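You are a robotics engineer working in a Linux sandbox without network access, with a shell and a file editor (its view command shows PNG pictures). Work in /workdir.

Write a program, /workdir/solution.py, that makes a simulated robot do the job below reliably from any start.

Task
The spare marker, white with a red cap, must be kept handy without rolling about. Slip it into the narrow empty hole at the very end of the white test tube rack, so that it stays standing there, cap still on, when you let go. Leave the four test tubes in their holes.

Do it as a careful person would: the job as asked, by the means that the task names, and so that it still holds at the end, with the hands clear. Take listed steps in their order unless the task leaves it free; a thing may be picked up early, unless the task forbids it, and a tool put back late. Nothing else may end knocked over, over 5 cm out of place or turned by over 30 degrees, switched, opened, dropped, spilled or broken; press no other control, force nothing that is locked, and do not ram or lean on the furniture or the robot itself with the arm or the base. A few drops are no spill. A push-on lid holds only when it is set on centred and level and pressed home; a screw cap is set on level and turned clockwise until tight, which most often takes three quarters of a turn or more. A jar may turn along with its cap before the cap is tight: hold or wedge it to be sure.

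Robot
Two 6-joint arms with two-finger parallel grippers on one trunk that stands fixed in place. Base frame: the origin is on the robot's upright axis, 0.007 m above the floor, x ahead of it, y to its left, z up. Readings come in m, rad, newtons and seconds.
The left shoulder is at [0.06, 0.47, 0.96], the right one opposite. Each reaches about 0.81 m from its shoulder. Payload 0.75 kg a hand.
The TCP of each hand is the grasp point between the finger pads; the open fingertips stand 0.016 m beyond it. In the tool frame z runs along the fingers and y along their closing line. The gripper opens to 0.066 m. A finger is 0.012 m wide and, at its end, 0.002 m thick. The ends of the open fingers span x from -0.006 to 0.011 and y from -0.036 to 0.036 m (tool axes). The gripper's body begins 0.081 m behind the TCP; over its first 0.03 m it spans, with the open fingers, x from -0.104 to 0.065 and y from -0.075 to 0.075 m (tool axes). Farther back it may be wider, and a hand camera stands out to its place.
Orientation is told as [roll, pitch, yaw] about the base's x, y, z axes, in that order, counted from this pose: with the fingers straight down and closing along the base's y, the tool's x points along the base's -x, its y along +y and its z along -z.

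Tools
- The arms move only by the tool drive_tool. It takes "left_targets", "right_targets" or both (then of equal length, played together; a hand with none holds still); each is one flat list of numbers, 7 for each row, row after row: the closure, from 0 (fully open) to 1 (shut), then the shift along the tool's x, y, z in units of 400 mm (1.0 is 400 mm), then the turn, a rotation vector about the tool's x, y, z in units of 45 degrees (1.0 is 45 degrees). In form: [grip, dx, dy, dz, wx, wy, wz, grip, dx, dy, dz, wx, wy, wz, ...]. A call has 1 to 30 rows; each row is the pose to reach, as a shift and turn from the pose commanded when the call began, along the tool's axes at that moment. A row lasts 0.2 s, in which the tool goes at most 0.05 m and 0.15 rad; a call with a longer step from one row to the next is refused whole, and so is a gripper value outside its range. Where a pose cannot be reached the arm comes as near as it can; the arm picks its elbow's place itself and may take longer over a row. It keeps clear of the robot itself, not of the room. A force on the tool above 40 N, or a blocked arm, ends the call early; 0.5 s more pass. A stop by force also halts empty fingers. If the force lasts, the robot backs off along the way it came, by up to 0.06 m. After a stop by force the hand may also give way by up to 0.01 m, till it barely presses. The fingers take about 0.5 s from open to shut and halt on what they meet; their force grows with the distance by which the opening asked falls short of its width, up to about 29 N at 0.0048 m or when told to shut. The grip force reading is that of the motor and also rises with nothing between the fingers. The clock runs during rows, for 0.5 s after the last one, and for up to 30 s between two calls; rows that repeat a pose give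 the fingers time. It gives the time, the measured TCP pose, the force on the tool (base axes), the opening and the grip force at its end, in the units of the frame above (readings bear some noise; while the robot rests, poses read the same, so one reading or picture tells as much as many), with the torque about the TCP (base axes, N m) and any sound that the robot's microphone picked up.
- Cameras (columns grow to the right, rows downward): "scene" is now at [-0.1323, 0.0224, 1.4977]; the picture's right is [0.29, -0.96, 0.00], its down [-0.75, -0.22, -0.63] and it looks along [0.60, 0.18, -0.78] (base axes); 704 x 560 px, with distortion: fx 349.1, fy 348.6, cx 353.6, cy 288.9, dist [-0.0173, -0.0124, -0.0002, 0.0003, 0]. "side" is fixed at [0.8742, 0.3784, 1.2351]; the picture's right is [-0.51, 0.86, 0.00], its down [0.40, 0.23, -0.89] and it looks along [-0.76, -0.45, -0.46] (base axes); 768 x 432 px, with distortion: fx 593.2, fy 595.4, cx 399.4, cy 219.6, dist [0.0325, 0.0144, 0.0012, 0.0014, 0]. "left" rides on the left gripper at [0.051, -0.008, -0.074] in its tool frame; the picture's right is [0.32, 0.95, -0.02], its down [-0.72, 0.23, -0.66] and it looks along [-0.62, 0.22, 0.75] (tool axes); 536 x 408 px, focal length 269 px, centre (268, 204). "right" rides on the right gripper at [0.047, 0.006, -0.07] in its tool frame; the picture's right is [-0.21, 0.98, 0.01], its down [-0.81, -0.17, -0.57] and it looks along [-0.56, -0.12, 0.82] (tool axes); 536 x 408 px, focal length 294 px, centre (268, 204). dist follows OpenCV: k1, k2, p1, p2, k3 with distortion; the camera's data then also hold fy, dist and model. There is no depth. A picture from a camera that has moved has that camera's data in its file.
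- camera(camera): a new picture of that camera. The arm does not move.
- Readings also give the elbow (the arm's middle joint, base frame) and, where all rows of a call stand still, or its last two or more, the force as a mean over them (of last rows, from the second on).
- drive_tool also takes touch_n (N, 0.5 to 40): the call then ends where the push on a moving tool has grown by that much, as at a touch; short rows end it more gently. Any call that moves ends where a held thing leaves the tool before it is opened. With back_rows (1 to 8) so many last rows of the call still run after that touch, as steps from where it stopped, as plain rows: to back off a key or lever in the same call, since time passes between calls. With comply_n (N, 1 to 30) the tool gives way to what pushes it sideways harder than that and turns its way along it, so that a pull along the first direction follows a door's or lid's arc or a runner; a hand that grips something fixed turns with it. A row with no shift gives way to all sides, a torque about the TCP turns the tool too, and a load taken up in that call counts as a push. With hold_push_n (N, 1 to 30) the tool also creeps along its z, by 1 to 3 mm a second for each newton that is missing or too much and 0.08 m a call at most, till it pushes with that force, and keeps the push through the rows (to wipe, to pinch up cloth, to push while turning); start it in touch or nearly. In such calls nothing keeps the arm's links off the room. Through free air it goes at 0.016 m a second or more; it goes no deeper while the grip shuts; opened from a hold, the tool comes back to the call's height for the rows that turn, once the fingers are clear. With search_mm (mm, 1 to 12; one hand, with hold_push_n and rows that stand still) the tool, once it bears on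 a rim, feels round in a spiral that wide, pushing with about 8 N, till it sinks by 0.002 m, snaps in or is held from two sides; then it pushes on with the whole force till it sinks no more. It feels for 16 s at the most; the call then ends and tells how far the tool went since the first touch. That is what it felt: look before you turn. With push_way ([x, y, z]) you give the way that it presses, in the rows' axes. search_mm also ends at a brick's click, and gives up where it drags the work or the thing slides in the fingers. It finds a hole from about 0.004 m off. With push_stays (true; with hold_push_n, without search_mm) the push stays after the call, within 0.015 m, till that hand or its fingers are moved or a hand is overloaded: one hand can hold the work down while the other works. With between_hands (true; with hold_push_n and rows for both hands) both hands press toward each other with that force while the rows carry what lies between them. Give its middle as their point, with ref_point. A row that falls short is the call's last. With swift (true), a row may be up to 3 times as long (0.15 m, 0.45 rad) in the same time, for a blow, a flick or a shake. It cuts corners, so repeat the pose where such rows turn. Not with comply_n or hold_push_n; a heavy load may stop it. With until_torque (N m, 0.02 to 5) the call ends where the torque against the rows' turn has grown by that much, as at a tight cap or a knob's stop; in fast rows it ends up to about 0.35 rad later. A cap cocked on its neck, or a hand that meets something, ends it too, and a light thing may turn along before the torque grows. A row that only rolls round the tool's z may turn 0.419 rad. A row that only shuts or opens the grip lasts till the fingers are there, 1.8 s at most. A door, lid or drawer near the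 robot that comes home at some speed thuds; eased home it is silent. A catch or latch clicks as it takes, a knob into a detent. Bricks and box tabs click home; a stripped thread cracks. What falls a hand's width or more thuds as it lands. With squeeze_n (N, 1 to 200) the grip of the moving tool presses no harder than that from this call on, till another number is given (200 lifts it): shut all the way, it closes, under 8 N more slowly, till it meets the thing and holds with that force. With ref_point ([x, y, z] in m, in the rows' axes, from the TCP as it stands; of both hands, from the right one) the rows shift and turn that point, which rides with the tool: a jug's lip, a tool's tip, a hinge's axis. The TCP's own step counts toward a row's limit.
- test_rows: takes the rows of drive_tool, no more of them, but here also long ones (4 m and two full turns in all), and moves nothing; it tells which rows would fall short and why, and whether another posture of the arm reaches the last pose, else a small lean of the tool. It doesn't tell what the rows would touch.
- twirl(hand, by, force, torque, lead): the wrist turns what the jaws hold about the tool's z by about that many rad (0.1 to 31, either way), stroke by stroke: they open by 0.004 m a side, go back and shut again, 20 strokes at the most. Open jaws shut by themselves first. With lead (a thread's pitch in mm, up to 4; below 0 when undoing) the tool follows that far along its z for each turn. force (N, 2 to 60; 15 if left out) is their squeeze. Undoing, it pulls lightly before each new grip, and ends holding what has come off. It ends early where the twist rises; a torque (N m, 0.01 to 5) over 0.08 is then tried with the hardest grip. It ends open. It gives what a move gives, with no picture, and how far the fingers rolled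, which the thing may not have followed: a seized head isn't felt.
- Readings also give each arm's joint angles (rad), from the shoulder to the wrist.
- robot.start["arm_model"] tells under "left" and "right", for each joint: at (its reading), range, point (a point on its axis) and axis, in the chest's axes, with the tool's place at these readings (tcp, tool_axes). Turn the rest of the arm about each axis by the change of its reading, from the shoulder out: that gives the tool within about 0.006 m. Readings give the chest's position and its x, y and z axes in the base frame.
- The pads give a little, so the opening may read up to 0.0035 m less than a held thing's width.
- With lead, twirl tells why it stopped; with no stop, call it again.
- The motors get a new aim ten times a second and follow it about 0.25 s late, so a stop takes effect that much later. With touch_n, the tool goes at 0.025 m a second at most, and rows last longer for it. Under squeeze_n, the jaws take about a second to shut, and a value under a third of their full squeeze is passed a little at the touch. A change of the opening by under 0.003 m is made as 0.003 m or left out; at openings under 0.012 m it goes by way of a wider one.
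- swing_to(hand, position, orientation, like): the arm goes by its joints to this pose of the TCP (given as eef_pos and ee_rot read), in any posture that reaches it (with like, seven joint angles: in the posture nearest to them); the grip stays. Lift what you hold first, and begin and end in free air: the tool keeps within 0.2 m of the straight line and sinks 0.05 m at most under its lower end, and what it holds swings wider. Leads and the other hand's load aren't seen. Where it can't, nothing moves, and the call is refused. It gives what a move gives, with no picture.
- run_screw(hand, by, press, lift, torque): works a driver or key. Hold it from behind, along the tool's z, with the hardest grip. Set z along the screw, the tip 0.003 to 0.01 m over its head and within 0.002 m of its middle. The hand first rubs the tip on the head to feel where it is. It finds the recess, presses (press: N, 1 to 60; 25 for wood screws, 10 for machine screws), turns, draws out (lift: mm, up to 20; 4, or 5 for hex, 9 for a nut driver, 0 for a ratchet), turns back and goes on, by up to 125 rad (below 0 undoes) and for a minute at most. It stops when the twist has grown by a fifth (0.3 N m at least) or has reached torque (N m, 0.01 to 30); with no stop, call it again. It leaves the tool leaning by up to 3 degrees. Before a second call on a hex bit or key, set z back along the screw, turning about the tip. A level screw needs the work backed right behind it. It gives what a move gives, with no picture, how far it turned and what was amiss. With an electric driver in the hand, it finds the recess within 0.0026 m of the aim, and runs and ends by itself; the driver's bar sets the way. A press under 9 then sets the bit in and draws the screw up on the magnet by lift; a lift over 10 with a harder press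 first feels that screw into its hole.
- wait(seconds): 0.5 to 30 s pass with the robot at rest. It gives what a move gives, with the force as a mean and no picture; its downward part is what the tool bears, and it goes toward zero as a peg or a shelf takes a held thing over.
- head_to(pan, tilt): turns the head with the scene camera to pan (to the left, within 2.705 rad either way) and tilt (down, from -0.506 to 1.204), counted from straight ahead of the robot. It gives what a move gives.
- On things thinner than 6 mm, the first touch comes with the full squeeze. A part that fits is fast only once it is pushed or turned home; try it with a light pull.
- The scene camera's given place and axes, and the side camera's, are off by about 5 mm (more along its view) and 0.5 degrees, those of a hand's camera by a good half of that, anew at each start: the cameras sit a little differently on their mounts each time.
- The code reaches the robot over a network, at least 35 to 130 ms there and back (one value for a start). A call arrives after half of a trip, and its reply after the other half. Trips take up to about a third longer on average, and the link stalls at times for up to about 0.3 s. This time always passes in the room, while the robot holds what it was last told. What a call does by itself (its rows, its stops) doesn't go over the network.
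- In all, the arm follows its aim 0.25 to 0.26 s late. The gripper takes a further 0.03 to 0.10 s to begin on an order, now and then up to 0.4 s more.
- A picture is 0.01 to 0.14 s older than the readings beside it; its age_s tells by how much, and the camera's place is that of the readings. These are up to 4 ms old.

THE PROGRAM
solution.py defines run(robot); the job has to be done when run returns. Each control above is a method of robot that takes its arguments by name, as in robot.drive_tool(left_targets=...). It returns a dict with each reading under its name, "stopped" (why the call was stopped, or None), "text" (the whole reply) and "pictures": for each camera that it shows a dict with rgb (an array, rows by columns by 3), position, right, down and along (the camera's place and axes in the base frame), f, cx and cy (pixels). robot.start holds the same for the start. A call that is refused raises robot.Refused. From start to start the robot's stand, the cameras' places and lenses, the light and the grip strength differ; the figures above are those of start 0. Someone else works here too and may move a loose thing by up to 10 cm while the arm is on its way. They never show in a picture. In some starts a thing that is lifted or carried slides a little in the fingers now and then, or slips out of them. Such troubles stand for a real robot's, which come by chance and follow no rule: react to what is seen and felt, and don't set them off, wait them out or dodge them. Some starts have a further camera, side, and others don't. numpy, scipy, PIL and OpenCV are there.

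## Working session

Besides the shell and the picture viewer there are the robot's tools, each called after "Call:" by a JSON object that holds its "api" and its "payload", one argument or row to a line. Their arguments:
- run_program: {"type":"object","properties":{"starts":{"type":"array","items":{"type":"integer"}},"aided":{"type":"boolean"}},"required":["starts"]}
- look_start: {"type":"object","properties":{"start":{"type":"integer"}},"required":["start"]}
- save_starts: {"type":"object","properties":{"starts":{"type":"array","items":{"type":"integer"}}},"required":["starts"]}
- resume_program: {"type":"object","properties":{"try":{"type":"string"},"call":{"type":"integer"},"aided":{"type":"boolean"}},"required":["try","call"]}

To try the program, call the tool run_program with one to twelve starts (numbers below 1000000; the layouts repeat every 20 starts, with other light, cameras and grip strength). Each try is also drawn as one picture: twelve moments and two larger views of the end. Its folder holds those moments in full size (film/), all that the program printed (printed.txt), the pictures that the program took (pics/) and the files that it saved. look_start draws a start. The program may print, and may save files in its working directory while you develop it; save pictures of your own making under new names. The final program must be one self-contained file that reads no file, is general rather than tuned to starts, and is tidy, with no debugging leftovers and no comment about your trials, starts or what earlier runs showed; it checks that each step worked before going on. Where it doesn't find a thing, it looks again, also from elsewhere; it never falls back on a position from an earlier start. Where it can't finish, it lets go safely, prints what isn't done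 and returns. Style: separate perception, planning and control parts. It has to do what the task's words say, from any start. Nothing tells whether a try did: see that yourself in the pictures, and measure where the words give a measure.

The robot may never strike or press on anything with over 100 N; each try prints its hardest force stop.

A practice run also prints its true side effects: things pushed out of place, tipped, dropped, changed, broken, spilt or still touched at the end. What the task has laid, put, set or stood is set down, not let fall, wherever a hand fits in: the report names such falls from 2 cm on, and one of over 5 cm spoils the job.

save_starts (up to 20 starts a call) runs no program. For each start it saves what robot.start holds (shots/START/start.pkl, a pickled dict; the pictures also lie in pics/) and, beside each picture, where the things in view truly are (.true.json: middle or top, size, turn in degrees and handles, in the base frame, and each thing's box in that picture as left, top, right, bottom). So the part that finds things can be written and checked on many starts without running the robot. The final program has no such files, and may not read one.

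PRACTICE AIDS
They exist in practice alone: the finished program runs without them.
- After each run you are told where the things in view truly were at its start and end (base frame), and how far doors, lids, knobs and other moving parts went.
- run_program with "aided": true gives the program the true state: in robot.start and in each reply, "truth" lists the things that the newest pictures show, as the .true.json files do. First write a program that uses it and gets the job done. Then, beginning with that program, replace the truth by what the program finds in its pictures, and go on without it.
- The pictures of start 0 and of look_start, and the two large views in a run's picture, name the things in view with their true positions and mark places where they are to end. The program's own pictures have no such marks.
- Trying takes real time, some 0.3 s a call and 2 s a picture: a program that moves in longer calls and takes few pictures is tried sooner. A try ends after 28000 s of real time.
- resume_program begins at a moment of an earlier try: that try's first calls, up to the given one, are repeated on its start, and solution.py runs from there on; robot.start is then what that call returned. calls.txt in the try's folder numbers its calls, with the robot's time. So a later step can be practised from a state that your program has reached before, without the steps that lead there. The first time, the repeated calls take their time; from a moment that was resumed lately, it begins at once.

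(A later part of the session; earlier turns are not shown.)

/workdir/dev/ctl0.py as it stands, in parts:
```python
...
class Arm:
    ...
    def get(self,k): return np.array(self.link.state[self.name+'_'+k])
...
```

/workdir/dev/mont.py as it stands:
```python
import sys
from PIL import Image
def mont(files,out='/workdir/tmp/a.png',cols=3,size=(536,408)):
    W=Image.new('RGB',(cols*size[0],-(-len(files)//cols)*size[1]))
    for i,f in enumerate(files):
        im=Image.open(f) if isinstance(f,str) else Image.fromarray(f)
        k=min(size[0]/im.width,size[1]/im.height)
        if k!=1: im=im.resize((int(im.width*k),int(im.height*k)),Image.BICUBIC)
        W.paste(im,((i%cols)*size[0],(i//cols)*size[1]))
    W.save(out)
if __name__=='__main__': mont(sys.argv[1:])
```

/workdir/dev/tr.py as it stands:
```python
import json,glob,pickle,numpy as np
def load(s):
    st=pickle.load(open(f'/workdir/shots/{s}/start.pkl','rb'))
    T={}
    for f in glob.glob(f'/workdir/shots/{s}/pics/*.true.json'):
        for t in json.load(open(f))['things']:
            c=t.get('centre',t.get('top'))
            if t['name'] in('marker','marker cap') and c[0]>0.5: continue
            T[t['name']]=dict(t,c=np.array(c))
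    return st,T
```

View /workdir/tmp/a.png

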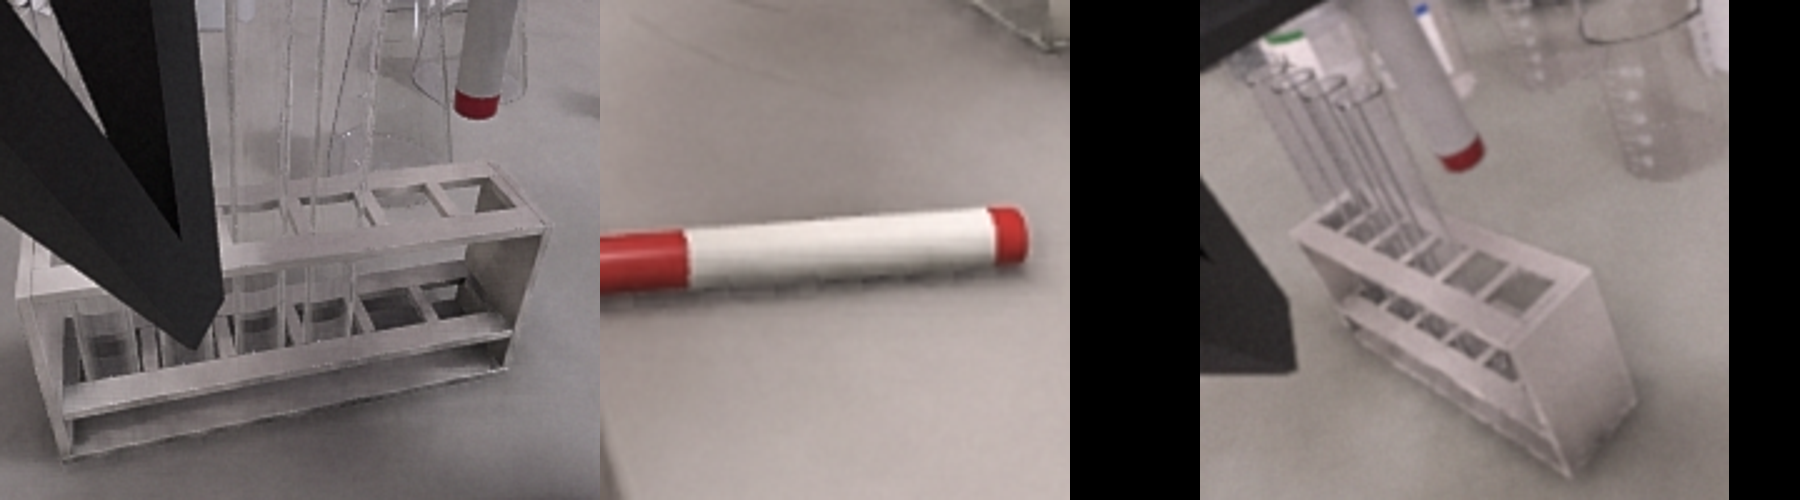

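```bash
mkdir -p /workdir/src && cd /workdir/src && cat > 1_geometry.py <<'E'
"""Stand the red-capped marker in the empty end hole of the test tube rack.

One hand takes the marker with tilted fingers, turns it cap up and lowers it
into the hole, guided by the camera of the other hand.
"""
import itertools
from collections import namedtuple

import cv2
import numpy as np
from scipy import ndimage
from scipy.spatial.transform import Rotation

# ---------------------------------------------------------------------------
# Geometry and the shapes of the things (metres, radians)
# ---------------------------------------------------------------------------

DEG = np.pi / 180
UP = np.array([0.0, 0.0, 1.0])

MARKER_LENGTH = 0.134
MARKER_RADIUS = 0.0078
CAP_START = 0.095
PLUG_LENGTH = 0.0075
PLUG_RADIUS = 0.0073

RACK_LENGTH, RACK_WIDTH, RACK_HEIGHT = 0.168, 0.044, 0.075
RACK_SHEET = 0.003
RACK_FLOOR = 0.004
SHELF_DEPTH = 0.048
HOLE_WIDTH = 0.021
HOLE_DEPTH = RACK_HEIGHT - RACK_FLOOR
HOLE_PLACES = (np.arange(6) - 2.5) * 0.026
TUBE_RADIUS = 0.009
TUBE_RISE = 0.079


class Setback(Exception):
    """A step did not work."""


def unit(v):
    v = np.asarray(v, float)
    return v / np.maximum(np.linalg.norm(v, axis=-1, keepdims=True), 1e-12)


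def rot(vector):
    return cv2.Rodrigues(np.asarray(vector, float))[0]


def rotvec(matrix):
    return Rotation.from_matrix(matrix).as_rotvec()


def wrap(angle):
    return (angle + np.pi) % (2 * np.pi) - np.pi


def heading(angle):
    return np.array([np.cos(angle), np.sin(angle), 0.0])


def azimuth(v):
    return np.arctan2(v[1], v[0])


def flat(v):
    return v * [1.0, 1.0, 0.0]


def angle_between(a, b):
    return np.arccos(np.clip(unit(a) @ unit(b), -1, 1))


def angle_about(axis, a, b):
    """Signed turn about a unit axis that takes a toward b."""
    a, b = a - axis * (axis @ a), b - axis * (axis @ b)
    return np.arctan2(axis @ np.cross(a, b), a @ b)


def turn_onto(a, b):
    """Shortest rotation that takes direction a onto direction b."""
    return rot(unit(np.cross(a, b)) * angle_between(a, b))


def frame(z, toward_x):
    """Axes with the given z, and x as near to toward_x as it can be."""
    z = unit(z)
    y = unit(np.cross(z, toward_x))
    return np.column_stack([np.cross(y, z), y, z])


class Pose(namedtuple("Pose", "p R")):
    """A place and three axes (the columns of R)."""

    def to_world(self, points):
        return np.asarray(points) @ self.R.T + self.p

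    def to_local(self, points):
        return (points - self.p) @ self.R

    def inverse(self):
        return Pose(-self.p @ self.R, self.R.T)

    def __matmul__(self, other):
        return Pose(self.to_world(other.p), self.R @ other.R)

    def shifted(self, shift):
        return Pose(self.p + shift, self.R)

    def steps_to(self, goal, step, turn):
        """Even steps up to the goal, none longer than step or turn."""
        shift, spin = goal.p - self.p, rotvec(goal.R @ self.R.T)
        n = int(max(np.linalg.norm(shift) / step, np.linalg.norm(spin) / turn)) + 1
        return [Pose(self.p + shift * k / n, rot(spin * k / n) @ self.R) for k in range(1, n + 1)]


E
cat > 2_vision.py <<'E'
# ---------------------------------------------------------------------------
# Perception: edge models fitted to pictures
# ---------------------------------------------------------------------------

class Body:
    """Something whose pose a fit may change; bloom widens its outline in pixels."""

    def __init__(self, pose, scale=1.0):
        self.pose, self.scale, self.bloom = pose, scale, 0.0

    def place(self, points):
        return self.pose.to_world(np.asarray(points) * self.scale)

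    def localise(self, points):
        return self.pose.to_local(points) / self.scale

    def copy(self):
        return type(self)(self.pose, self.scale)


class Edges:
    """Gradient of one picture channel, and a field that scores edge directions."""

    def __init__(self, channel, signed, floor, usable):
        self.signed, self.usable = signed, usable
        self.gradient = np.dstack([ndimage.gaussian_filter(channel, 0.8, order=o)
                                   for o in ((0, 1), (1, 0))])
        size = np.linalg.norm(self.gradient, axis=2)
        self.noise = max(floor, 1.5 * np.median(size[usable])) if usable.any() else floor
        self.gradient *= usable[..., None]
        self.field = self.code(self.gradient / np.hypot(size, self.noise)[..., None])

    def code(self, v):
        """Directions as they are, or with doubled angle where their sign is unknown."""
        if not self.signed:
            v = np.stack([v[..., 0] ** 2 - v[..., 1] ** 2, 2 * v[..., 0] * v[..., 1]], axis=-1)
        return v.astype(np.float32)


def sample(image, pixels):
    """Bilinear values of an image at (..., 2) pixel places; zero outside."""
    shape = pixels.shape[:-1] + image.shape[2:]
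    if pixels.size == 0:
        return np.zeros(shape, np.float32)
    places = np.clip(pixels, -5e3, 5e3).reshape(len(pixels), -1, 2).astype(np.float32)
    return cv2.remap(image.astype(np.float32, copy=False), places, None, cv2.INTER_LINEAR).reshape(shape)


class View(Body):
    """A picture with its camera, and its brightness and redness edges."""

    def __init__(self, picture):
        axes = np.column_stack([picture["right"], picture["down"], picture["along"]])
        super().__init__(Pose(np.array(picture["position"], float), rot(rotvec(axes))))
        self.focal = np.array([picture["f"], picture.get("fy", picture["f"])])
        self.centre = np.array([picture["cx"], picture["cy"]])
        rgb = np.asarray(picture["rgb"], np.float32)
        self.size = np.array(rgb.shape[1::-1])
        if picture.get("dist") is not None:
            lens = np.diag([*self.focal, 1.0])
            lens[:2, 2] = self.centre
            rgb = cv2.undistort(rgb, lens, np.array(picture["dist"], float))
        peak = cv2.blur(rgb.max(axis=2), (3, 3))
        level = np.percentile(peak, 85)
        rgb /= np.maximum(np.median(rgb[peak >= 0.6 * level], axis=0), 1.0)
        self.brightness = np.log(rgb.mean(axis=2) + 0.25)
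        self.redness = rgb[..., 0] - rgb[..., 1:].mean(axis=2)
        self.rgb = rgb
        self.grey = Edges(self.brightness, False, 0.004, ~self._robot_mask(peak < 0.42 * level))
        self.red = Edges(self.redness, True, 0.02, np.ones(peak.shape, bool))

    @staticmethod
    def _robot_mask(dark):
        """The large dark areas, which are the robot's own parts."""
        dark = cv2.morphologyEx(dark.astype(np.uint8), cv2.MORPH_OPEN, np.ones((3, 3), np.uint8))
        _, labels, stats, _ = cv2.connectedComponentsWithStats(dark)
        large = (stats[:, cv2.CC_STAT_AREA] > 1200)[labels] & (dark > 0)
        return cv2.dilate(large.astype(np.uint8), np.ones((9, 9), np.uint8)) > 0

    def project(self, points):
        local = self.pose.to_local(points)
        return local[..., :2] / np.maximum(local[..., 2:], 1e-3) * self.focal + self.centre

    def ray(self, pixel):
        return self.pose.R @ unit([*((pixel - self.centre) / self.focal), 1.0])

    def contains(self, pixels, margin=2):
        return np.all((pixels >= margin) & (pixels < self.size - 1 - margin), axis=-1)


def rack_parts():
    """The rack's boxes, and points with directions along its edges."""
    x, y, half = RACK_LENGTH / 2, RACK_WIDTH / 2, HOLE_WIDTH / 2
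    inner = x - RACK_SHEET
    bars = np.r_[-inner, np.ravel(HOLE_PLACES[:, None] + [-half, half]), inner].reshape(-1, 2)
    boxes = [[(-x, -y, -RACK_HEIGHT), (x, y, -HOLE_DEPTH)]]
    lines = []
    for top in (0.0, -SHELF_DEPTH):
        under = top - RACK_SHEET
        boxes += [[(-x, -y, under), (x, -half, top)], [(-x, half, under), (x, y, top)]]
        boxes += [[(a, -y, under), (b, y, top)] for a, b in bars]
        for z, s in itertools.product((top, under), (-1, 1)):
            lines.append([(-inner, s * y, z), (inner, s * y, z)])
            for c in HOLE_PLACES:
                lines.append([(c - half, s * half, z), (c + half, s * half, z)])
                lines.append([(c + s * half, -half, z), (c + s * half, half, z)])
    for end in (-1, 1):
        boxes.append(np.sort([(end * inner, -y, -RACK_HEIGHT), (end * x, y, 0.0)], axis=0))
        lines += [[(end * x, -y, z), (end * x, y, z)] for z in (0.0, -RACK_HEIGHT)]
        lines += [[(end * a, s * y, -HOLE_DEPTH), (end * a, s * y, -RACK_SHEET)]
                  for a in (x, inner) for s in (-1, 1)]
        lines += [[(-inner, end * y, z), (inner, end * y, z)] for z in (-HOLE_DEPTH, -RACK_HEIGHT)]
    points, directions = [], []
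    for a, b in np.array(lines):
        length = np.linalg.norm(b - a)
        along = np.linspace(0.003, length - 0.003, int(length / 0.004))
        points.append(a + along[:, None] * unit(b - a))
        directions.append(np.tile(unit(b - a), (len(along), 1)))
    return np.array(boxes), np.vstack(points), np.vstack(directions)


class Rack(Body):
    """Origin in the middle of the top plate, z up, x toward the empty end."""

    channel = "grey"
    boxes, points, directions = rack_parts()

    @property
    def hole(self):
        return self.place([HOLE_PLACES[-1], 0, 0])

    @property
    def bench(self):
        return self.pose.p[2] - RACK_HEIGHT

    def hides(self, eye, points):
        """Which points the rack hides from the eye."""
        points = self.localise(points)
        rays = unit(self.localise(eye) - points)[:, None, None] + 1e-9
        cuts = (self.boxes + [[1e-4], [-1e-4]] - points[:, None, None]) / rays
        enter, leave = cuts.min(axis=2).max(axis=2), cuts.max(axis=2).min(axis=2)
        return ((leave > enter) & (leave > 0)).any(axis=1)

    def outline(self, eye):
        shown = ~self.hides(eye, self.place(self.points))
        return self.points[shown], self.directions[shown]


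class Marker(Body):
    """Origin at the tail with its red plug, z toward the red cap."""

    channel = "red"
    red_parts = ((0.0, PLUG_LENGTH, PLUG_RADIUS), (CAP_START, MARKER_LENGTH, MARKER_RADIUS))

    @property
    def tail(self):
        return self.pose.p

    @property
    def axis(self):
        return self.pose.R[:, 2]

    def hides(self, eye, points):
        """Which points the marker hides from the eye."""
        points = self.localise(points)
        rays = self.localise(eye) - points
        nearest = -np.sum(flat(points) * rays, axis=1) / np.sum(flat(rays) ** 2, axis=1)
        at = points + np.clip(nearest, 0, 1)[:, None] * rays
        return ((np.linalg.norm(flat(at), axis=1) < MARKER_RADIUS + 0.001)
                & (at[:, 2] > -MARKER_RADIUS) & (at[:, 2] < MARKER_LENGTH))

    def outline(self, eye):
        """Points round the red parts, all directed the same way round."""
        eye = self.localise(eye)
        points, directions = [], []
        for low, high, radius in self.red_parts:
            half = np.arccos(min(0.95, radius / max(np.hypot(*eye[:2]), 1e-6)))
            for side in (-1, 1):
                for z in np.linspace(low + 0.002, high - 0.003, int((high - low) / 0.002) + 2):
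                    points.append(heading(azimuth(eye) + side * half) * radius + z * UP)
                    directions.append(side * UP)
            for z, end in ((low, -1), (high, 1)):
                far_side = end * (eye[2] - z) > 0 and z in (0.0, MARKER_LENGTH)
                for angle in azimuth(eye) + far_side * np.pi + np.linspace(-0.9, 0.9, 9):
                    points.append(heading(angle) * radius + z * UP)
                    directions.append(heading(angle + np.pi / 2) * (end if far_side else -end))
        return np.array(points), np.array(directions)


class Trace:
    """The part of a body's outline that a view can show."""

    def __init__(self, view, body, behind=None):
        self.view, self.body, self.edges = view, body, getattr(view, body.channel)
        self.points, self.directions = body.outline(view.pose.p)
        if behind is not None:
            self.keep(~behind.hides(view.pose.p, body.place(self.points)))
        self.targets = self.normals = self.weights = None

    def keep(self, which):
        self.points, self.directions = self.points[which], self.directions[which]

    def pixels(self):
        return self.view.project(self.body.place(self.points))

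    def pixels_and_normals(self):
        pixels = self.pixels()
        along = unit(self.view.project(self.body.place(self.points + 1e-3 * self.directions)) - pixels)
        return pixels, along[:, ::-1] * [1, -1]

    def in_sight(self):
        pixels = self.pixels()
        return self.view.contains(pixels) & (sample(self.edges.usable, pixels) > 0.5)

    def support(self):
        """For each point, from -1 to 1, how well the picture shows an edge there."""
        pixels, normals = self.pixels_and_normals()
        found = sample(self.edges.field, pixels - self.body.bloom * normals)
        return np.sum(found * self.edges.code(normals), axis=1)

    def best_shift(self, reach):
        """The shift within reach pixels at which the outline fits best, and its score."""
        pixels, normals = self.pixels_and_normals()
        near = self.view.contains(pixels, -reach)
        if near.sum() < 10:
            return np.zeros(2), 0.0
        cells = np.round(pixels[near]).astype(int)
        corner = cells.min(axis=0)
        cells -= corner
        stencil = np.zeros((*(cells.max(axis=0)[::-1] + 1), 2), np.float32)
        np.add.at(stencil, (cells[:, 1], cells[:, 0]), self.edges.code(normals[near]))
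        window = cv2.warpAffine(self.edges.field, np.c_[np.eye(2), reach - corner],
                                (stencil.shape[1] + 2 * reach, stencil.shape[0] + 2 * reach))
        scores = cv2.GaussianBlur(cv2.matchTemplate(window, stencil, cv2.TM_CCORR), (0, 0), 0.7)
        _, best, _, where = cv2.minMaxLoc(scores)
        return np.array(where, float) - reach, best

    def aim_at_shift(self, shift):
        pixels, self.normals = self.pixels_and_normals()
        self.targets, self.weights = pixels + shift, np.ones(len(pixels))
        return self

    def aim_at_edges(self, reach):
        """Give each point the likeliest edge within about reach pixels as its target."""
        self.keep(self.in_sight())
        pixels, self.normals = self.pixels_and_normals()
        offsets = np.arange(-reach - 1, reach + 1.01, 0.5)
        places = pixels[:, None] + offsets[:, None] * self.normals[:, None]
        along = (self.normals[:, ::-1] * [-1, 1])[:, None]
        gradient = sum(sample(self.edges.gradient, places + k * along) for k in (-1.3, 0, 1.3)) / 3
        slope = np.sum(gradient * self.normals[:, None], axis=2)
        slope = np.maximum(slope, 0) if self.edges.signed else np.abs(slope)
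        before, middle, after = slope[:, :-2], slope[:, 1:-1], slope[:, 2:]
        askew = np.abs(np.sum(gradient * along, axis=2))[:, 1:-1]
        peaks = middle * ((middle > before) & (middle >= after) & (middle > 1.5 * askew))
        pick = np.arange(len(pixels)), np.argmax(peaks * np.exp(-(offsets[1:-1] / reach) ** 2), axis=1)
        bend = np.maximum(2 * middle[pick] - before[pick] - after[pick], 1e-9)
        found = offsets[1:-1][pick[1]] + 0.25 * np.clip((after[pick] - before[pick]) / bend, -1, 1)
        self.targets = pixels + found[:, None] * self.normals
        self.weights = peaks[pick] ** 2 / (peaks[pick] ** 2 + (1.5 * self.edges.noise) ** 2)
        return self

    def misses(self):
        return np.sum((self.pixels() - self.targets) * self.normals, axis=1) - self.body.bloom


def freedom(shift=0.0, turn=0.0, scale=0.0, bloom=0.0):
    """How far a body may be from where it is thought, along and about its own axes."""
    return np.r_[np.ones(3) * shift, np.ones(3) * turn * DEG, scale, bloom]


class Fit:
    """Robust least squares that moves bodies, within their freedom, onto picture edges."""

    def __init__(self, freedoms):
        self.anchors = [(body, body.pose, body.scale) for body in freedoms]
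        self.spread = np.concatenate(list(freedoms.values()))
        self.free = np.flatnonzero(self.spread)
        self.state = np.zeros(len(self.free))

    def _misses(self, state, traces):
        change = np.zeros(len(self.spread))
        change[self.free] = state * self.spread[self.free]
        for (body, pose, scale), c in zip(self.anchors, change.reshape(len(self.anchors), -1)):
            body.pose, body.scale, body.bloom = pose @ Pose(c[:3], rot(c[3:6])), scale * (1 + c[6]), c[7]
        return np.concatenate([trace.misses() for trace in traces])

    def solve(self, traces, tolerance):
        trust = np.concatenate([trace.weights for trace in traces])
        identity = np.eye(len(self.state))
        for _ in range(3):
            misses = self._misses(self.state, traces)
            slopes = np.array([self._misses(self.state + 1e-3 * e, traces) - misses for e in identity]) / 1e-3
            weighted = slopes * trust / (1 + (misses / tolerance) ** 2) ** 2
            self.state -= np.linalg.solve(weighted @ slopes.T + identity, weighted @ misses + self.state)
        self._misses(self.state, traces)

    def align(self, sights, reaches):
        """Fit sights, each the arguments of a Trace, to ever nearer edges."""
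        for reach in reaches:
            self.solve([Trace(*sight).aim_at_edges(reach) for sight in sights], 0.6 * reach)


def lock_on(view, guesses, reach, slack, tries=8):
    """Slide each guess over the picture, refine the best ones and rank them by support."""
    trace, seen_from, scored = None, None, []
    for guess in guesses:
        direction = guess.localise(view.pose.p)
        if trace is None or angle_between(direction, seen_from) > 15 * DEG:
            trace, seen_from = Trace(view, guess), direction
        trace.body = guess
        scored.append((guess, *trace.best_shift(reach)))
    ranked = []
    for guess, shift, _ in sorted(scored, key=lambda s: -s[2])[:tries]:
        fit = Fit({guess: slack})
        fit.solve([Trace(view, guess).aim_at_shift(shift)], 1e3)
        fit.align([(view, guess)], (5, 4, 3, 2, 2, 1.5))
        ranked.append((Trace(view, guess).support().sum(), guess))
    return sorted(ranked, key=lambda r: -r[0])


def clarity(view, body, behind=None):
    """Mean support of the part of a body's outline that is in sight."""
    trace = Trace(view, body, behind)
    shown = trace.in_sight()
    return trace.support()[shown].sum() / max(shown.sum(), 0.4 * len(shown), 1)


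E
cd ../dev; cat > lib.py <<'E'
import glob,os,sys,pickle,json,time
_src=''.join(open(f).read() for f in sorted(glob.glob('/workdir/src/[0-9]_*.py')))
open('/workdir/dev/_all.py','w').write(_src)
from _all import *
from mont import mont
from tr import load
np.set_printoptions(precision=2,suppress=True,linewidth=200)
def true_rack(T):
    t=T['test tube rack']; return Rack(Pose(t['c']+UP*0.0378,frame(UP,heading(t['yaw']*DEG))))
def true_marker(T):
    a=unit(T['marker cap']['c']-T['marker']['c']); return Marker(Pose(T['marker']['c']-a*0.0625,frame(a,UP if abs(a[2])<.7 else [1,0,0])))
def things(lst):
    T={}
    for t in lst:
        c=t.get('centre',t.get('top'))
        if c is None or (t['name'] in('marker','marker cap') and c[0]>0.58 and c[1]<-0.1): continue
        T[t['name']]=dict(t,c=np.array(c))
    return T
def draw(view,bodies,k=3,pad=15,flip=False,gain=150):
    px=np.vstack([Trace(view,b).pixels() for b in bodies])
    lo=np.clip(px.min(0)-pad,0,view.size-30).astype(int); hi=np.clip(px.max(0)+pad,lo+30,view.size).astype(int)
    im=np.clip(view.rgb[lo[1]:hi[1],lo[0]:hi[0]]*gain,0,255).astype(np.uint8)
    k=max(1,int(620/max(im.shape[:2])))
    im=cv2.resize(im,None,fx=k,fy=k,interpolation=cv2.INTER_CUBIC)
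    for b in bodies:
        t=Trace(view,b)
        for p,s in zip(t.pixels(),t.support()):
            q=np.clip((p-lo+0.5)*k-0.5,-1e4,1e4)
            cv2.circle(im,(int(round(q[0])),int(round(q[1]))),1,(0,255,0) if s>0.3 else (0,80,255),-1)
    return im[::-1,::-1].copy() if flip else im
E
cat > t1.py <<'E'
from lib import *
def guesses(view,rack):
    d=rack.pose.p-view.pose.p; F=frame(d,UP)
    return [Rack(Pose(rack.pose.p+d*s,rot(F@np.array([a,b,c])*DEG)@rack.pose.R)) for a in(-5,0,5) for b in(-5,0,5) for c in np.arange(-7.5,8,2.5) for s in(-.08,-.04,0,.04,.08)]
out=[];keep=[]
for s in list(range(20))+[20,41,62,1003,50004]:
    st,T=load(s)
    for c in('left','side'):
        if c not in st['pictures']: continue
        v=View(st['pictures'][c]); r0=true_rack(T); vis=Trace(v,r0).in_sight().mean()
        if vis<0.5: continue
        t=time.time(); res=lock_on(v,guesses(v,r0),45,freedom(0.03,10)); r=res[0][1]
        print(s,c,f'vis {vis:.2f} t {time.time()-t:.1f} clar {clarity(v,r):.2f}',[int(x[0]) for x in res],(r.pose.p-r0.pose.p)*1e3,rotvec(r.pose.R@r0.pose.R.T)/DEG)
        keep.append((s,c,r.pose.p,r.pose.R))
        if len(out)<6 and vis>.8: out.append(draw(v,[r],flip=c=='left'))
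pickle.dump(keep,open('keep.pkl','wb'))
mont(out,size=(620,480))
E
python3 t1.py
```

```text
0 left vis 1.00 t 1.5 clar 0.73 [521, 521, 519, 518, 517, 517, 517, 516] [10.7   8.58  9.29] [ 0.88 -3.17  5.44]
0 side vis 0.80 t 2.0 clar 0.69 [453, 453, 453, 453, 453, 453, 452, 371] [-3.28 -0.54 -3.09] [ 0.4  -0.74 -0.33]
1 left vis 0.85 t 1.8 clar 0.77 [427, 427, 427, 427, 423, 379, 370, 320] [ -2.84 -17.82  10.56] [-3.84 -0.37  1.56]
1 side vis 0.67 t 1.6 clar 0.68 [349, 348, 342, 331, 313, 312, 305, 282] [-7.04  8.68  1.54] [ 0.1  -0.67  1.47]
2 left vis 1.00 t 1.6 clar 0.65 [422, 422, 422, 422, 422, 422, 422, 421] [11.55 -9.69  6.52] [-0.03 -2.5  -2.75]
2 side vis 1.00 t 1.3 clar 0.60 [433, 433, 432, 432, 432, 431, 420, 390] [ -1.32 -11.13   2.68] [-0.81  0.37 -1.93]
3 left vis 0.94 t 1.3 clar 0.69 [492, 491, 491, 490, 490, 490, 490, 490] [-5.26 10.47 -6.61] [ 2.72  1.85 -0.19]
3 side vis 0.79 t 2.0 clar 0.67 [419, 419, 419, 419, 419, 419, 419, 419] [0.24 5.95 2.34] [ 0.47 -0.62 -0.91]
4 left vis 0.91 t 1.8 clar 0.63 [430, 428, 428, 428, 427, 427, 405, 330] [-18.14   3.33  -9.8 ] [-2.99  3.34  2.64]
4 side vis 1.00 t 1.5 clar 0.57 [412, 412, 412, 411, 410, 407, 366, 339] [-6.24 -8.1   4.21] [-0.   -0.32  0.25]
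5 left vis 0.57 t 1.8 clar 0.68 [315, 315, 315, 314, 312, 312, 310, 310] [-3.59  4.5   4.9 ] [-2.25  0.26  6.71]
5 side vis 1.00 t 1.5 clar 0.58 [419, 419, 419, 414, 387, 386, 383, 359] [ -5.85 -16.29   0.89] [-1.37  0.11 -1.75]
6 left vis 0.94 t 1.8 clar 0.71 [552, 550, 548, 548, 548, 548, 548, 547] [ 6.08 11.03 -0.18] [ 1.94 -0.51 -0.78]
6 side vis 1.00 t 1.4 clar 0.63 [454, 453, 453, 452, 452, 452, 452, 435] [-16.46  -2.49   1.53] [-0.15  0.42  0.31]
7 left vis 1.00 t 1.8 clar 0.75 [527, 527, 527, 527, 526, 526, 526, 526] [-8.91 -1.33 -4.24] [-2.48  2.48  3.52]
7 side vis 1.00 t 1.4 clar 0.63 [458, 458, 453, 432, 425, 418, 415, 413] [ -8.04 -12.63   4.01] [-0.75  0.24 -0.91]
8 left vis 1.00 t 1.6 clar 0.67 [525, 525, 525, 525, 524, 524, 523, 522] [18.9   1.97 11.04] [ 1.32 -4.87  3.42]
8 side vis 1.00 t 1.5 clar 0.64 [412, 412, 411, 411, 411, 411, 411, 410] [-9.55 -5.64 -0.99] [-0.03 -0.12  0.56]
9 left vis 0.92 t 2.3 clar 0.77 [486, 486, 486, 486, 430, 429, 419, 363] [-0.37  2.77  1.98] [0.23 0.3  0.39]
9 side vis 1.00 t 1.6 clar 0.62 [500, 500, 499, 412, 410, 410, 410, 410] [-5.54  6.06  2.56] [ 0.78 -0.38  2.33]
10 left vis 1.00 t 1.6 clar 0.70 [502, 502, 502, 502, 502, 502, 502, 502] [ 3.2  -3.78  6.6 ] [ 0.16 -0.22 -2.91]
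10 side vis 0.98 t 1.7 clar 0.63 [505, 504, 502, 490, 466, 459, 453, 443] [-1.22 -4.47 -1.15] [ 0.11 -1.12  2.25]
11 left vis 0.89 t 1.8 clar 0.73 [432, 432, 432, 432, 432, 423, 393, 364] [ 1.9  -1.12  2.02] [ 0.57 -0.33 -1.39]
11 side vis 1.00 t 1.5 clar 0.60 [423, 420, 420, 381, 377, 371, 363, 351] [ 1.88 -3.19  1.6 ] [-0.18 -0.   -0.17]
12 left vis 0.96 t 1.7 clar 0.75 [488, 488, 488, 486, 414, 399, 338, 338] [ 6.07 16.79 -4.86] [ 4.68 -1.09 -0.13]
12 side vis 1.00 t 1.6 clar 0.61 [440, 440, 438, 438, 438, 437, 437, 435] [ 1.45 -0.2   2.67] [ 0.18 -0.4   0.04]
13 left vis 0.94 t 1.5 clar 0.70 [454, 454, 453, 453, 452, 452, 452, 451] [-0.76 -1.32 -4.94] [-0.13  1.29 -0.09]
13 side vis 1.00 t 1.3 clar 0.71 [428, 428, 427, 427, 426, 403, 401, 388] [ 2.54  0.2  -4.76] [ 0.4  -0.15 -0.4 ]
14 left vis 1.00 t 1.8 clar 0.64 [496, 495, 495, 495, 495, 495, 495, 495] [7.67 3.01 5.2 ] [ 2.45 -1.86 -0.26]
14 side vis 0.86 t 1.8 clar 0.67 [460, 460, 460, 460, 460, 460, 460, 460] [ 1.65 -1.5  -1.27] [-0.02 -0.54 -0.16]
15 left vis 0.88 t 1.8 clar 0.77 [498, 498, 498, 498, 498, 498, 432, 431] [-0.98 -5.07 -4.75] [-2.33 -0.42  3.81]
15 side vis 0.85 t 1.7 clar 0.69 [457, 457, 457, 457, 457, 457, 457, 457] [-1.53  1.05 -1.11] [-0.15 -0.58  0.05]
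16 left vis 1.00 t 1.8 clar 0.60 [415, 412, 412, 384, 383, 383, 356, 355] [-2.99 12.62 -5.03] [ 3.19  0.5  -6.72]
16 side vis 1.00 t 1.5 clar 0.62 [446, 445, 445, 445, 445, 445, 404, 362] [-0.69 -7.   -3.84] [-0.34 -0.39  0.7 ]
17 left vis 1.00 t 1.5 clar 0.67 [425, 425, 425, 425, 425, 425, 424, 424] [ -0.57 -12.72  -0.6 ] [-1.94 -0.17  0.13]
17 side vis 1.00 t 1.5 clar 0.66 [425, 425, 424, 419, 419, 418, 343, 342] [-1.79 -7.2  -1.67] [-0.3   0.29  0.52]
18 left vis 0.84 t 1.5 clar 0.69 [397, 397, 397, 397, 397, 397, 397, 397] [11.88 20.31 -2.32] [ 4.57 -1.7   0.97]
18 side vis 1.00 t 1.5 clar 0.66 [479, 478, 477, 476, 432, 426, 416, 407] [-4.34 -5.28  3.79] [-0.82  0.14 -1.7 ]
19 left vis 0.95 t 1.8 clar 0.76 [493, 491, 491, 491, 491, 490, 438, 428] [-4.6   8.21 -2.68] [0.89 2.46 0.77]
19 side vis 1.00 t 1.4 clar 0.64 [478, 478, 477, 476, 474, 462, 457, 415] [-13.9   -7.13   7.69] [-0.36 -0.01 -0.99]
20 left vis 1.00 t 1.6 clar 0.70 [526, 526, 525, 525, 525, 525, 525, 525] [6.13 9.79 6.64] [ 0.42 -3.91  4.99]
20 side vis 0.94 t 1.8 clar 0.69 [521, 521, 521, 521, 521, 521, 520, 514] [ 4.16  5.11 -3.59] [ 0.36 -0.75 -0.25]
41 left vis 0.82 t 1.5 clar 0.56 [279, 278, 277, 277, 266, 266, 265, 265] [ -6.04 -25.96   7.31] [-4.1   1.23  1.  ]
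41 side vis 1.00 t 1.4 clar 0.59 [366, 366, 366, 366, 366, 365, 364, 355] [ 4.86 -9.05 -0.68] [-0.17  0.31  0.18]
62 left vis 0.87 t 1.7 clar 0.71 [398, 397, 397, 397, 397, 358, 357, 351] [ 4.52 -2.94  3.13] [ 1.08 -2.59 -2.81]
62 side vis 1.00 t 1.2 clar 0.59 [306, 305, 209, 207, 151, 94, 93, 90] [  5.06  -9.56 -12.58] [-7.94 -0.45 -5.02]
1003 left vis 0.90 t 1.5 clar 0.72 [513, 513, 505, 504, 492, 488, 486, 485] [-2.71 10.91 -7.12] [ 1.74  0.03 -1.4 ]
1003 side vis 1.00 t 1.5 clar 0.67 [409, 409, 409, 409, 407, 373, 372, 357] [-4.58  0.38 -0.49] [ 0.25  0.18 -0.04]
50004 left vis 0.76 t 1.6 clar 0.72 [393, 393, 391, 391, 391, 391, 390, 390] [-17.36   0.13 -11.72] [-3.11  3.84  1.8 ]
50004 side vis 1.00 t 1.6 clar 0.57 [401, 401, 401, 400, 400, 400, 345, 345] [ 1.35 -5.85  5.18] [-0.11 -0.33 -0.09]
```

View /workdir/tmp/a.png

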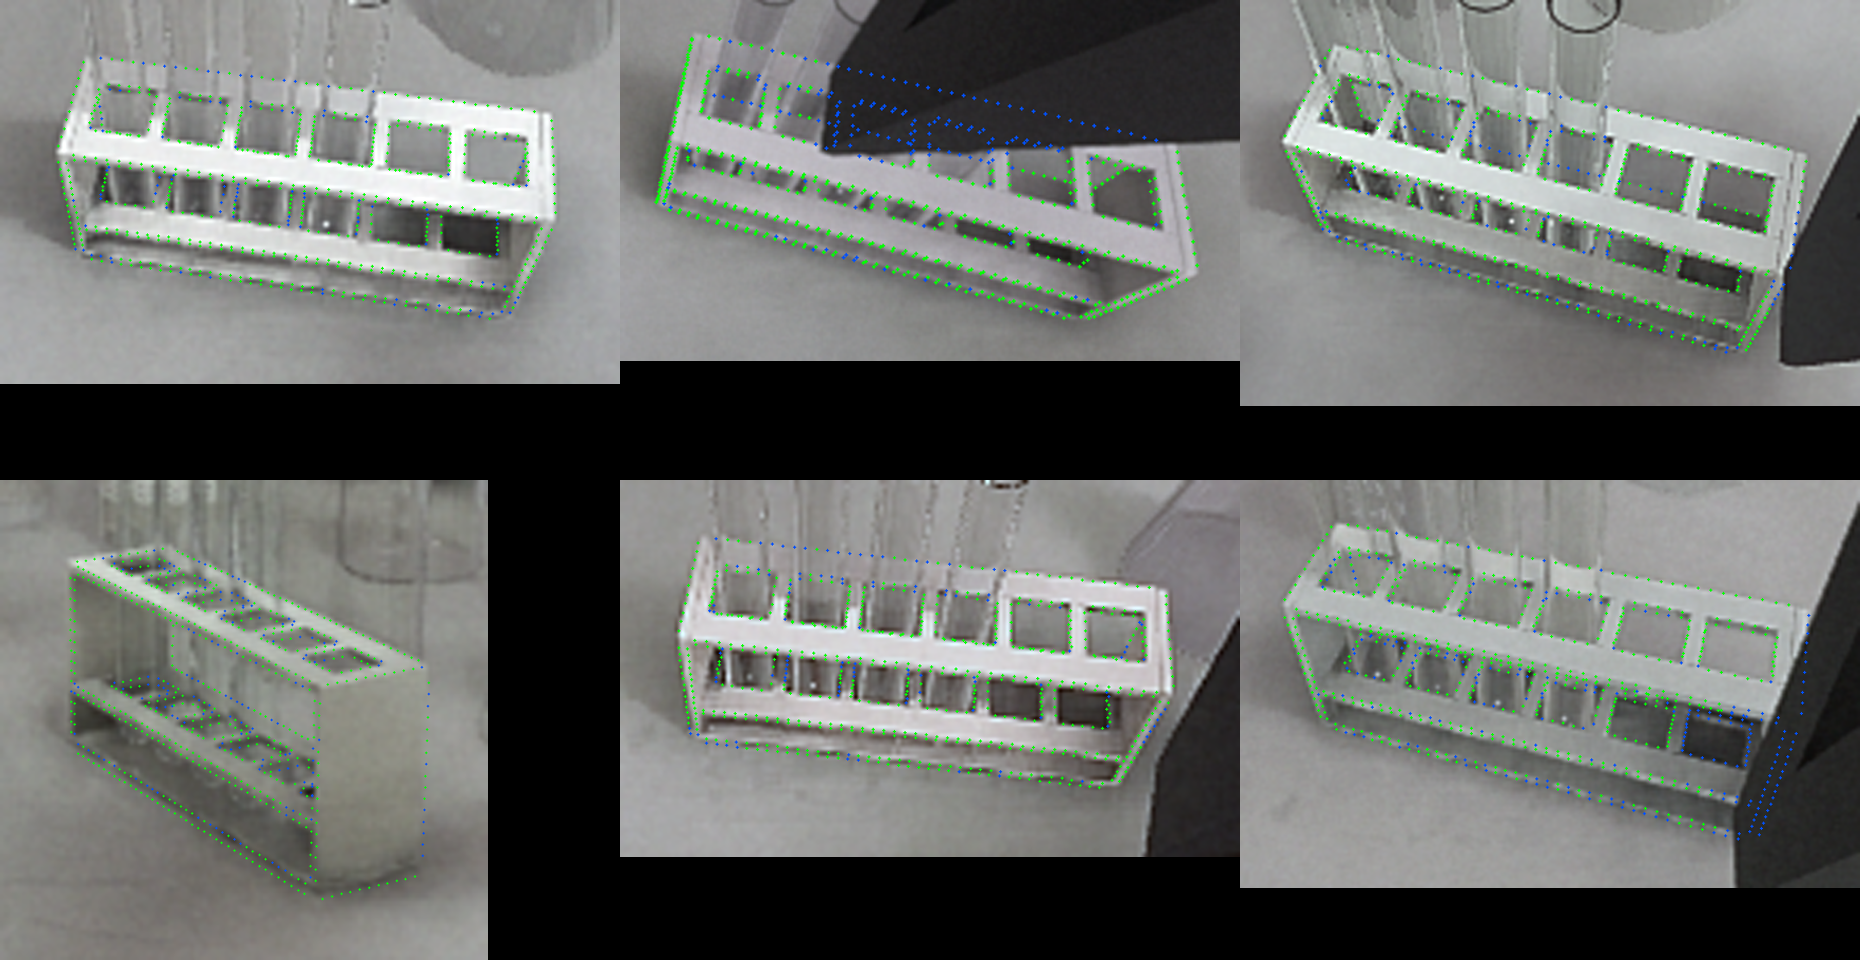

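```bash
cd /workdir/dev; cat > t2.py <<'E'
from lib import *
keep=pickle.load(open('keep.pkl','rb'))
D=[]
for s,c,p,R in keep:
    if s in(62,): continue
    st,T=load(s); D.append([View(st['pictures'][c]),Pose(p,R),c,true_rack(T)])
def parts(P):
    x,y,half=P['L']/2,P['W']/2,P['hole']/2; H=P['H']; inner=x-P['wall']; fl=-H+P['floor']
    bars=np.r_[-inner,np.ravel(HOLE_PLACES[:,None]+[-half,half]),inner].reshape(-1,2)
    boxes=[[(-x,-y,-H),(x,y,fl)]]; lines=[]
    for top in(-P['top'],-P['shelf']):
        under=top-P['plate']
        boxes+=[[(-x,-y,under),(x,-half,top)],[(-x,half,under),(x,y,top)]]+[[(a,-y,under),(b,y,top)] for a,b in bars]
        for z,s in itertools.product((top,under),(-1,1)):
            lines.append([(-.08,s*y,z),(.08,s*y,z)])
            for c in HOLE_PLACES:
                lines.append([(c-.0105,s*half,z),(c+.0105,s*half,z)]); lines.append([(c+s*half,-.0105,z),(c+s*half,.0105,z)])
    for end in(-1,1):
        boxes.append(np.sort([(end*inner,-y,-H),(end*x,y,0.)],axis=0))
        lines+=[[(end*x,-.021,z),(end*x,.021,z)] for z in(0.,-H)]
        lines+=[[(end*a,s*y,-.07),(end*a,s*y,-.004)] for a in(x,inner) for s in(-1,1)]
        lines+=[[(-.08,end*y,z),(.08,end*y,z)] for z in(fl,-H)]
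    pts,dirs=[],[]
    for a,b in np.array(lines):
        l=np.linalg.norm(b-a); al=np.linspace(.003,l-.003,int(l/.004+1e-6)); pts.append(a+al[:,None]*unit(b-a)); dirs.append(np.tile(unit(b-a),(len(al),1)))
    return np.array(boxes),np.vstack(pts),np.vstack(dirs)
def ev(P,upd=False):
    Rack.boxes,Rack.points,Rack.directions=parts(P); sc=[];dep=[]
    for d in D:
        v,pose,c,r0=d; r=Rack(pose); Fit({r:freedom(.03,10)}).align([(v,r)],(3,2,2,1.5,1.5) if upd else (2,1.5,1.5))
        t=Trace(v,r).aim_at_edges(1.5); sc.append(np.mean(t.weights*np.exp(-(t.misses()/.6)**2)))
        if c=='side': dep.append((r.pose.p-r0.pose.p)@unit(r0.pose.p-v.pose.p))
        if upd: d[1]=r.pose
    return np.mean(sc),np.mean(dep)*1e3
P=dict(L=.168,W=.044,hole=.021,H=.075,wall=.003,floor=.004,top=0.,shelf=.048,plate=.003)
for k,vals in [('shelf',[.046,.048,.049,.05,.051,.052,.054]),('plate',[.002,.003,.004,.005]),('wall',[.003,.004,.005]),('top',[0,.0005,.001]),('H',[.072,.073,.074,.075,.076]),('shelf',[.047,.048,.049,.05,.051,.052]),('floor',[.002,.003,.004,.005]),('hole',[.02,.0205,.021,.0215]),('W',[.042,.043,.044,.045]),('L',[.166,.167,.168,.169])]:
    res=[ev(dict(P,**{k:v})) for v in vals]; print(k,' '.join(f'{v*1e3:.1f}:{a:.3f}({b:.1f})' for v,(a,b) in zip(vals,res)),flush=True)
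    P[k]=vals[int(np.argmax([r[0] for r in res]))]; ev(P,True)
print(P)
mont([draw(d[0],[Rack(d[1])],flip=d[2]=='left') for d in [D[i] for i in(1,5,10,19,21,37)]],size=(620,480))
E
time python3 t2.py
```

```text
shelf 46.0:0.451(-6.9) 48.0:0.498(-6.7) 49.0:0.510(-2.4) 50.0:0.504(1.0) 51.0:0.478(-0.7) 52.0:0.468(-1.0) 54.0:0.440(-0.8)
plate 2.0:0.497(-3.3) 3.0:0.511(-1.2) 4.0:0.518(0.8) 5.0:0.489(1.5)
wall 3.0:0.521(2.0) 4.0:0.527(1.9) 5.0:0.515(1.9)
top 0.0:0.528(1.8) 0.5:0.523(-1.1) 1.0:0.513(-4.5)
H 72.0:0.525(0.3) 73.0:0.529(1.4) 74.0:0.530(1.2) 75.0:0.528(1.8) 76.0:0.523(2.7)
shelf 47.0:0.476(-2.8) 48.0:0.513(-2.1) 49.0:0.530(2.6) 50.0:0.516(6.5) 51.0:0.483(6.9) 52.0:0.468(3.2)
floor 2.0:0.535(2.4) 3.0:0.530(2.9) 4.0:0.530(2.7) 5.0:0.532(2.2)
hole 20.0:0.500(2.0) 20.5:0.525(2.1) 21.0:0.535(2.4) 21.5:0.524(3.0)
W 42.0:0.498(-6.4) 43.0:0.527(-2.3) 44.0:0.535(2.5) 45.0:0.514(6.8)
L 166.0:0.514(0.6) 167.0:0.529(1.5) 168.0:0.535(2.5) 169.0:0.529(3.5)
{'L': 0.168, 'W': 0.044, 'hole': 0.021, 'H': 0.074, 'wall': 0.004, 'floor': 0.002, 'top': 0, 'shelf': 0.049, 'plate': 0.004}
real	1m39.935s
user	1m38.048s
sys	0m1.001s
```

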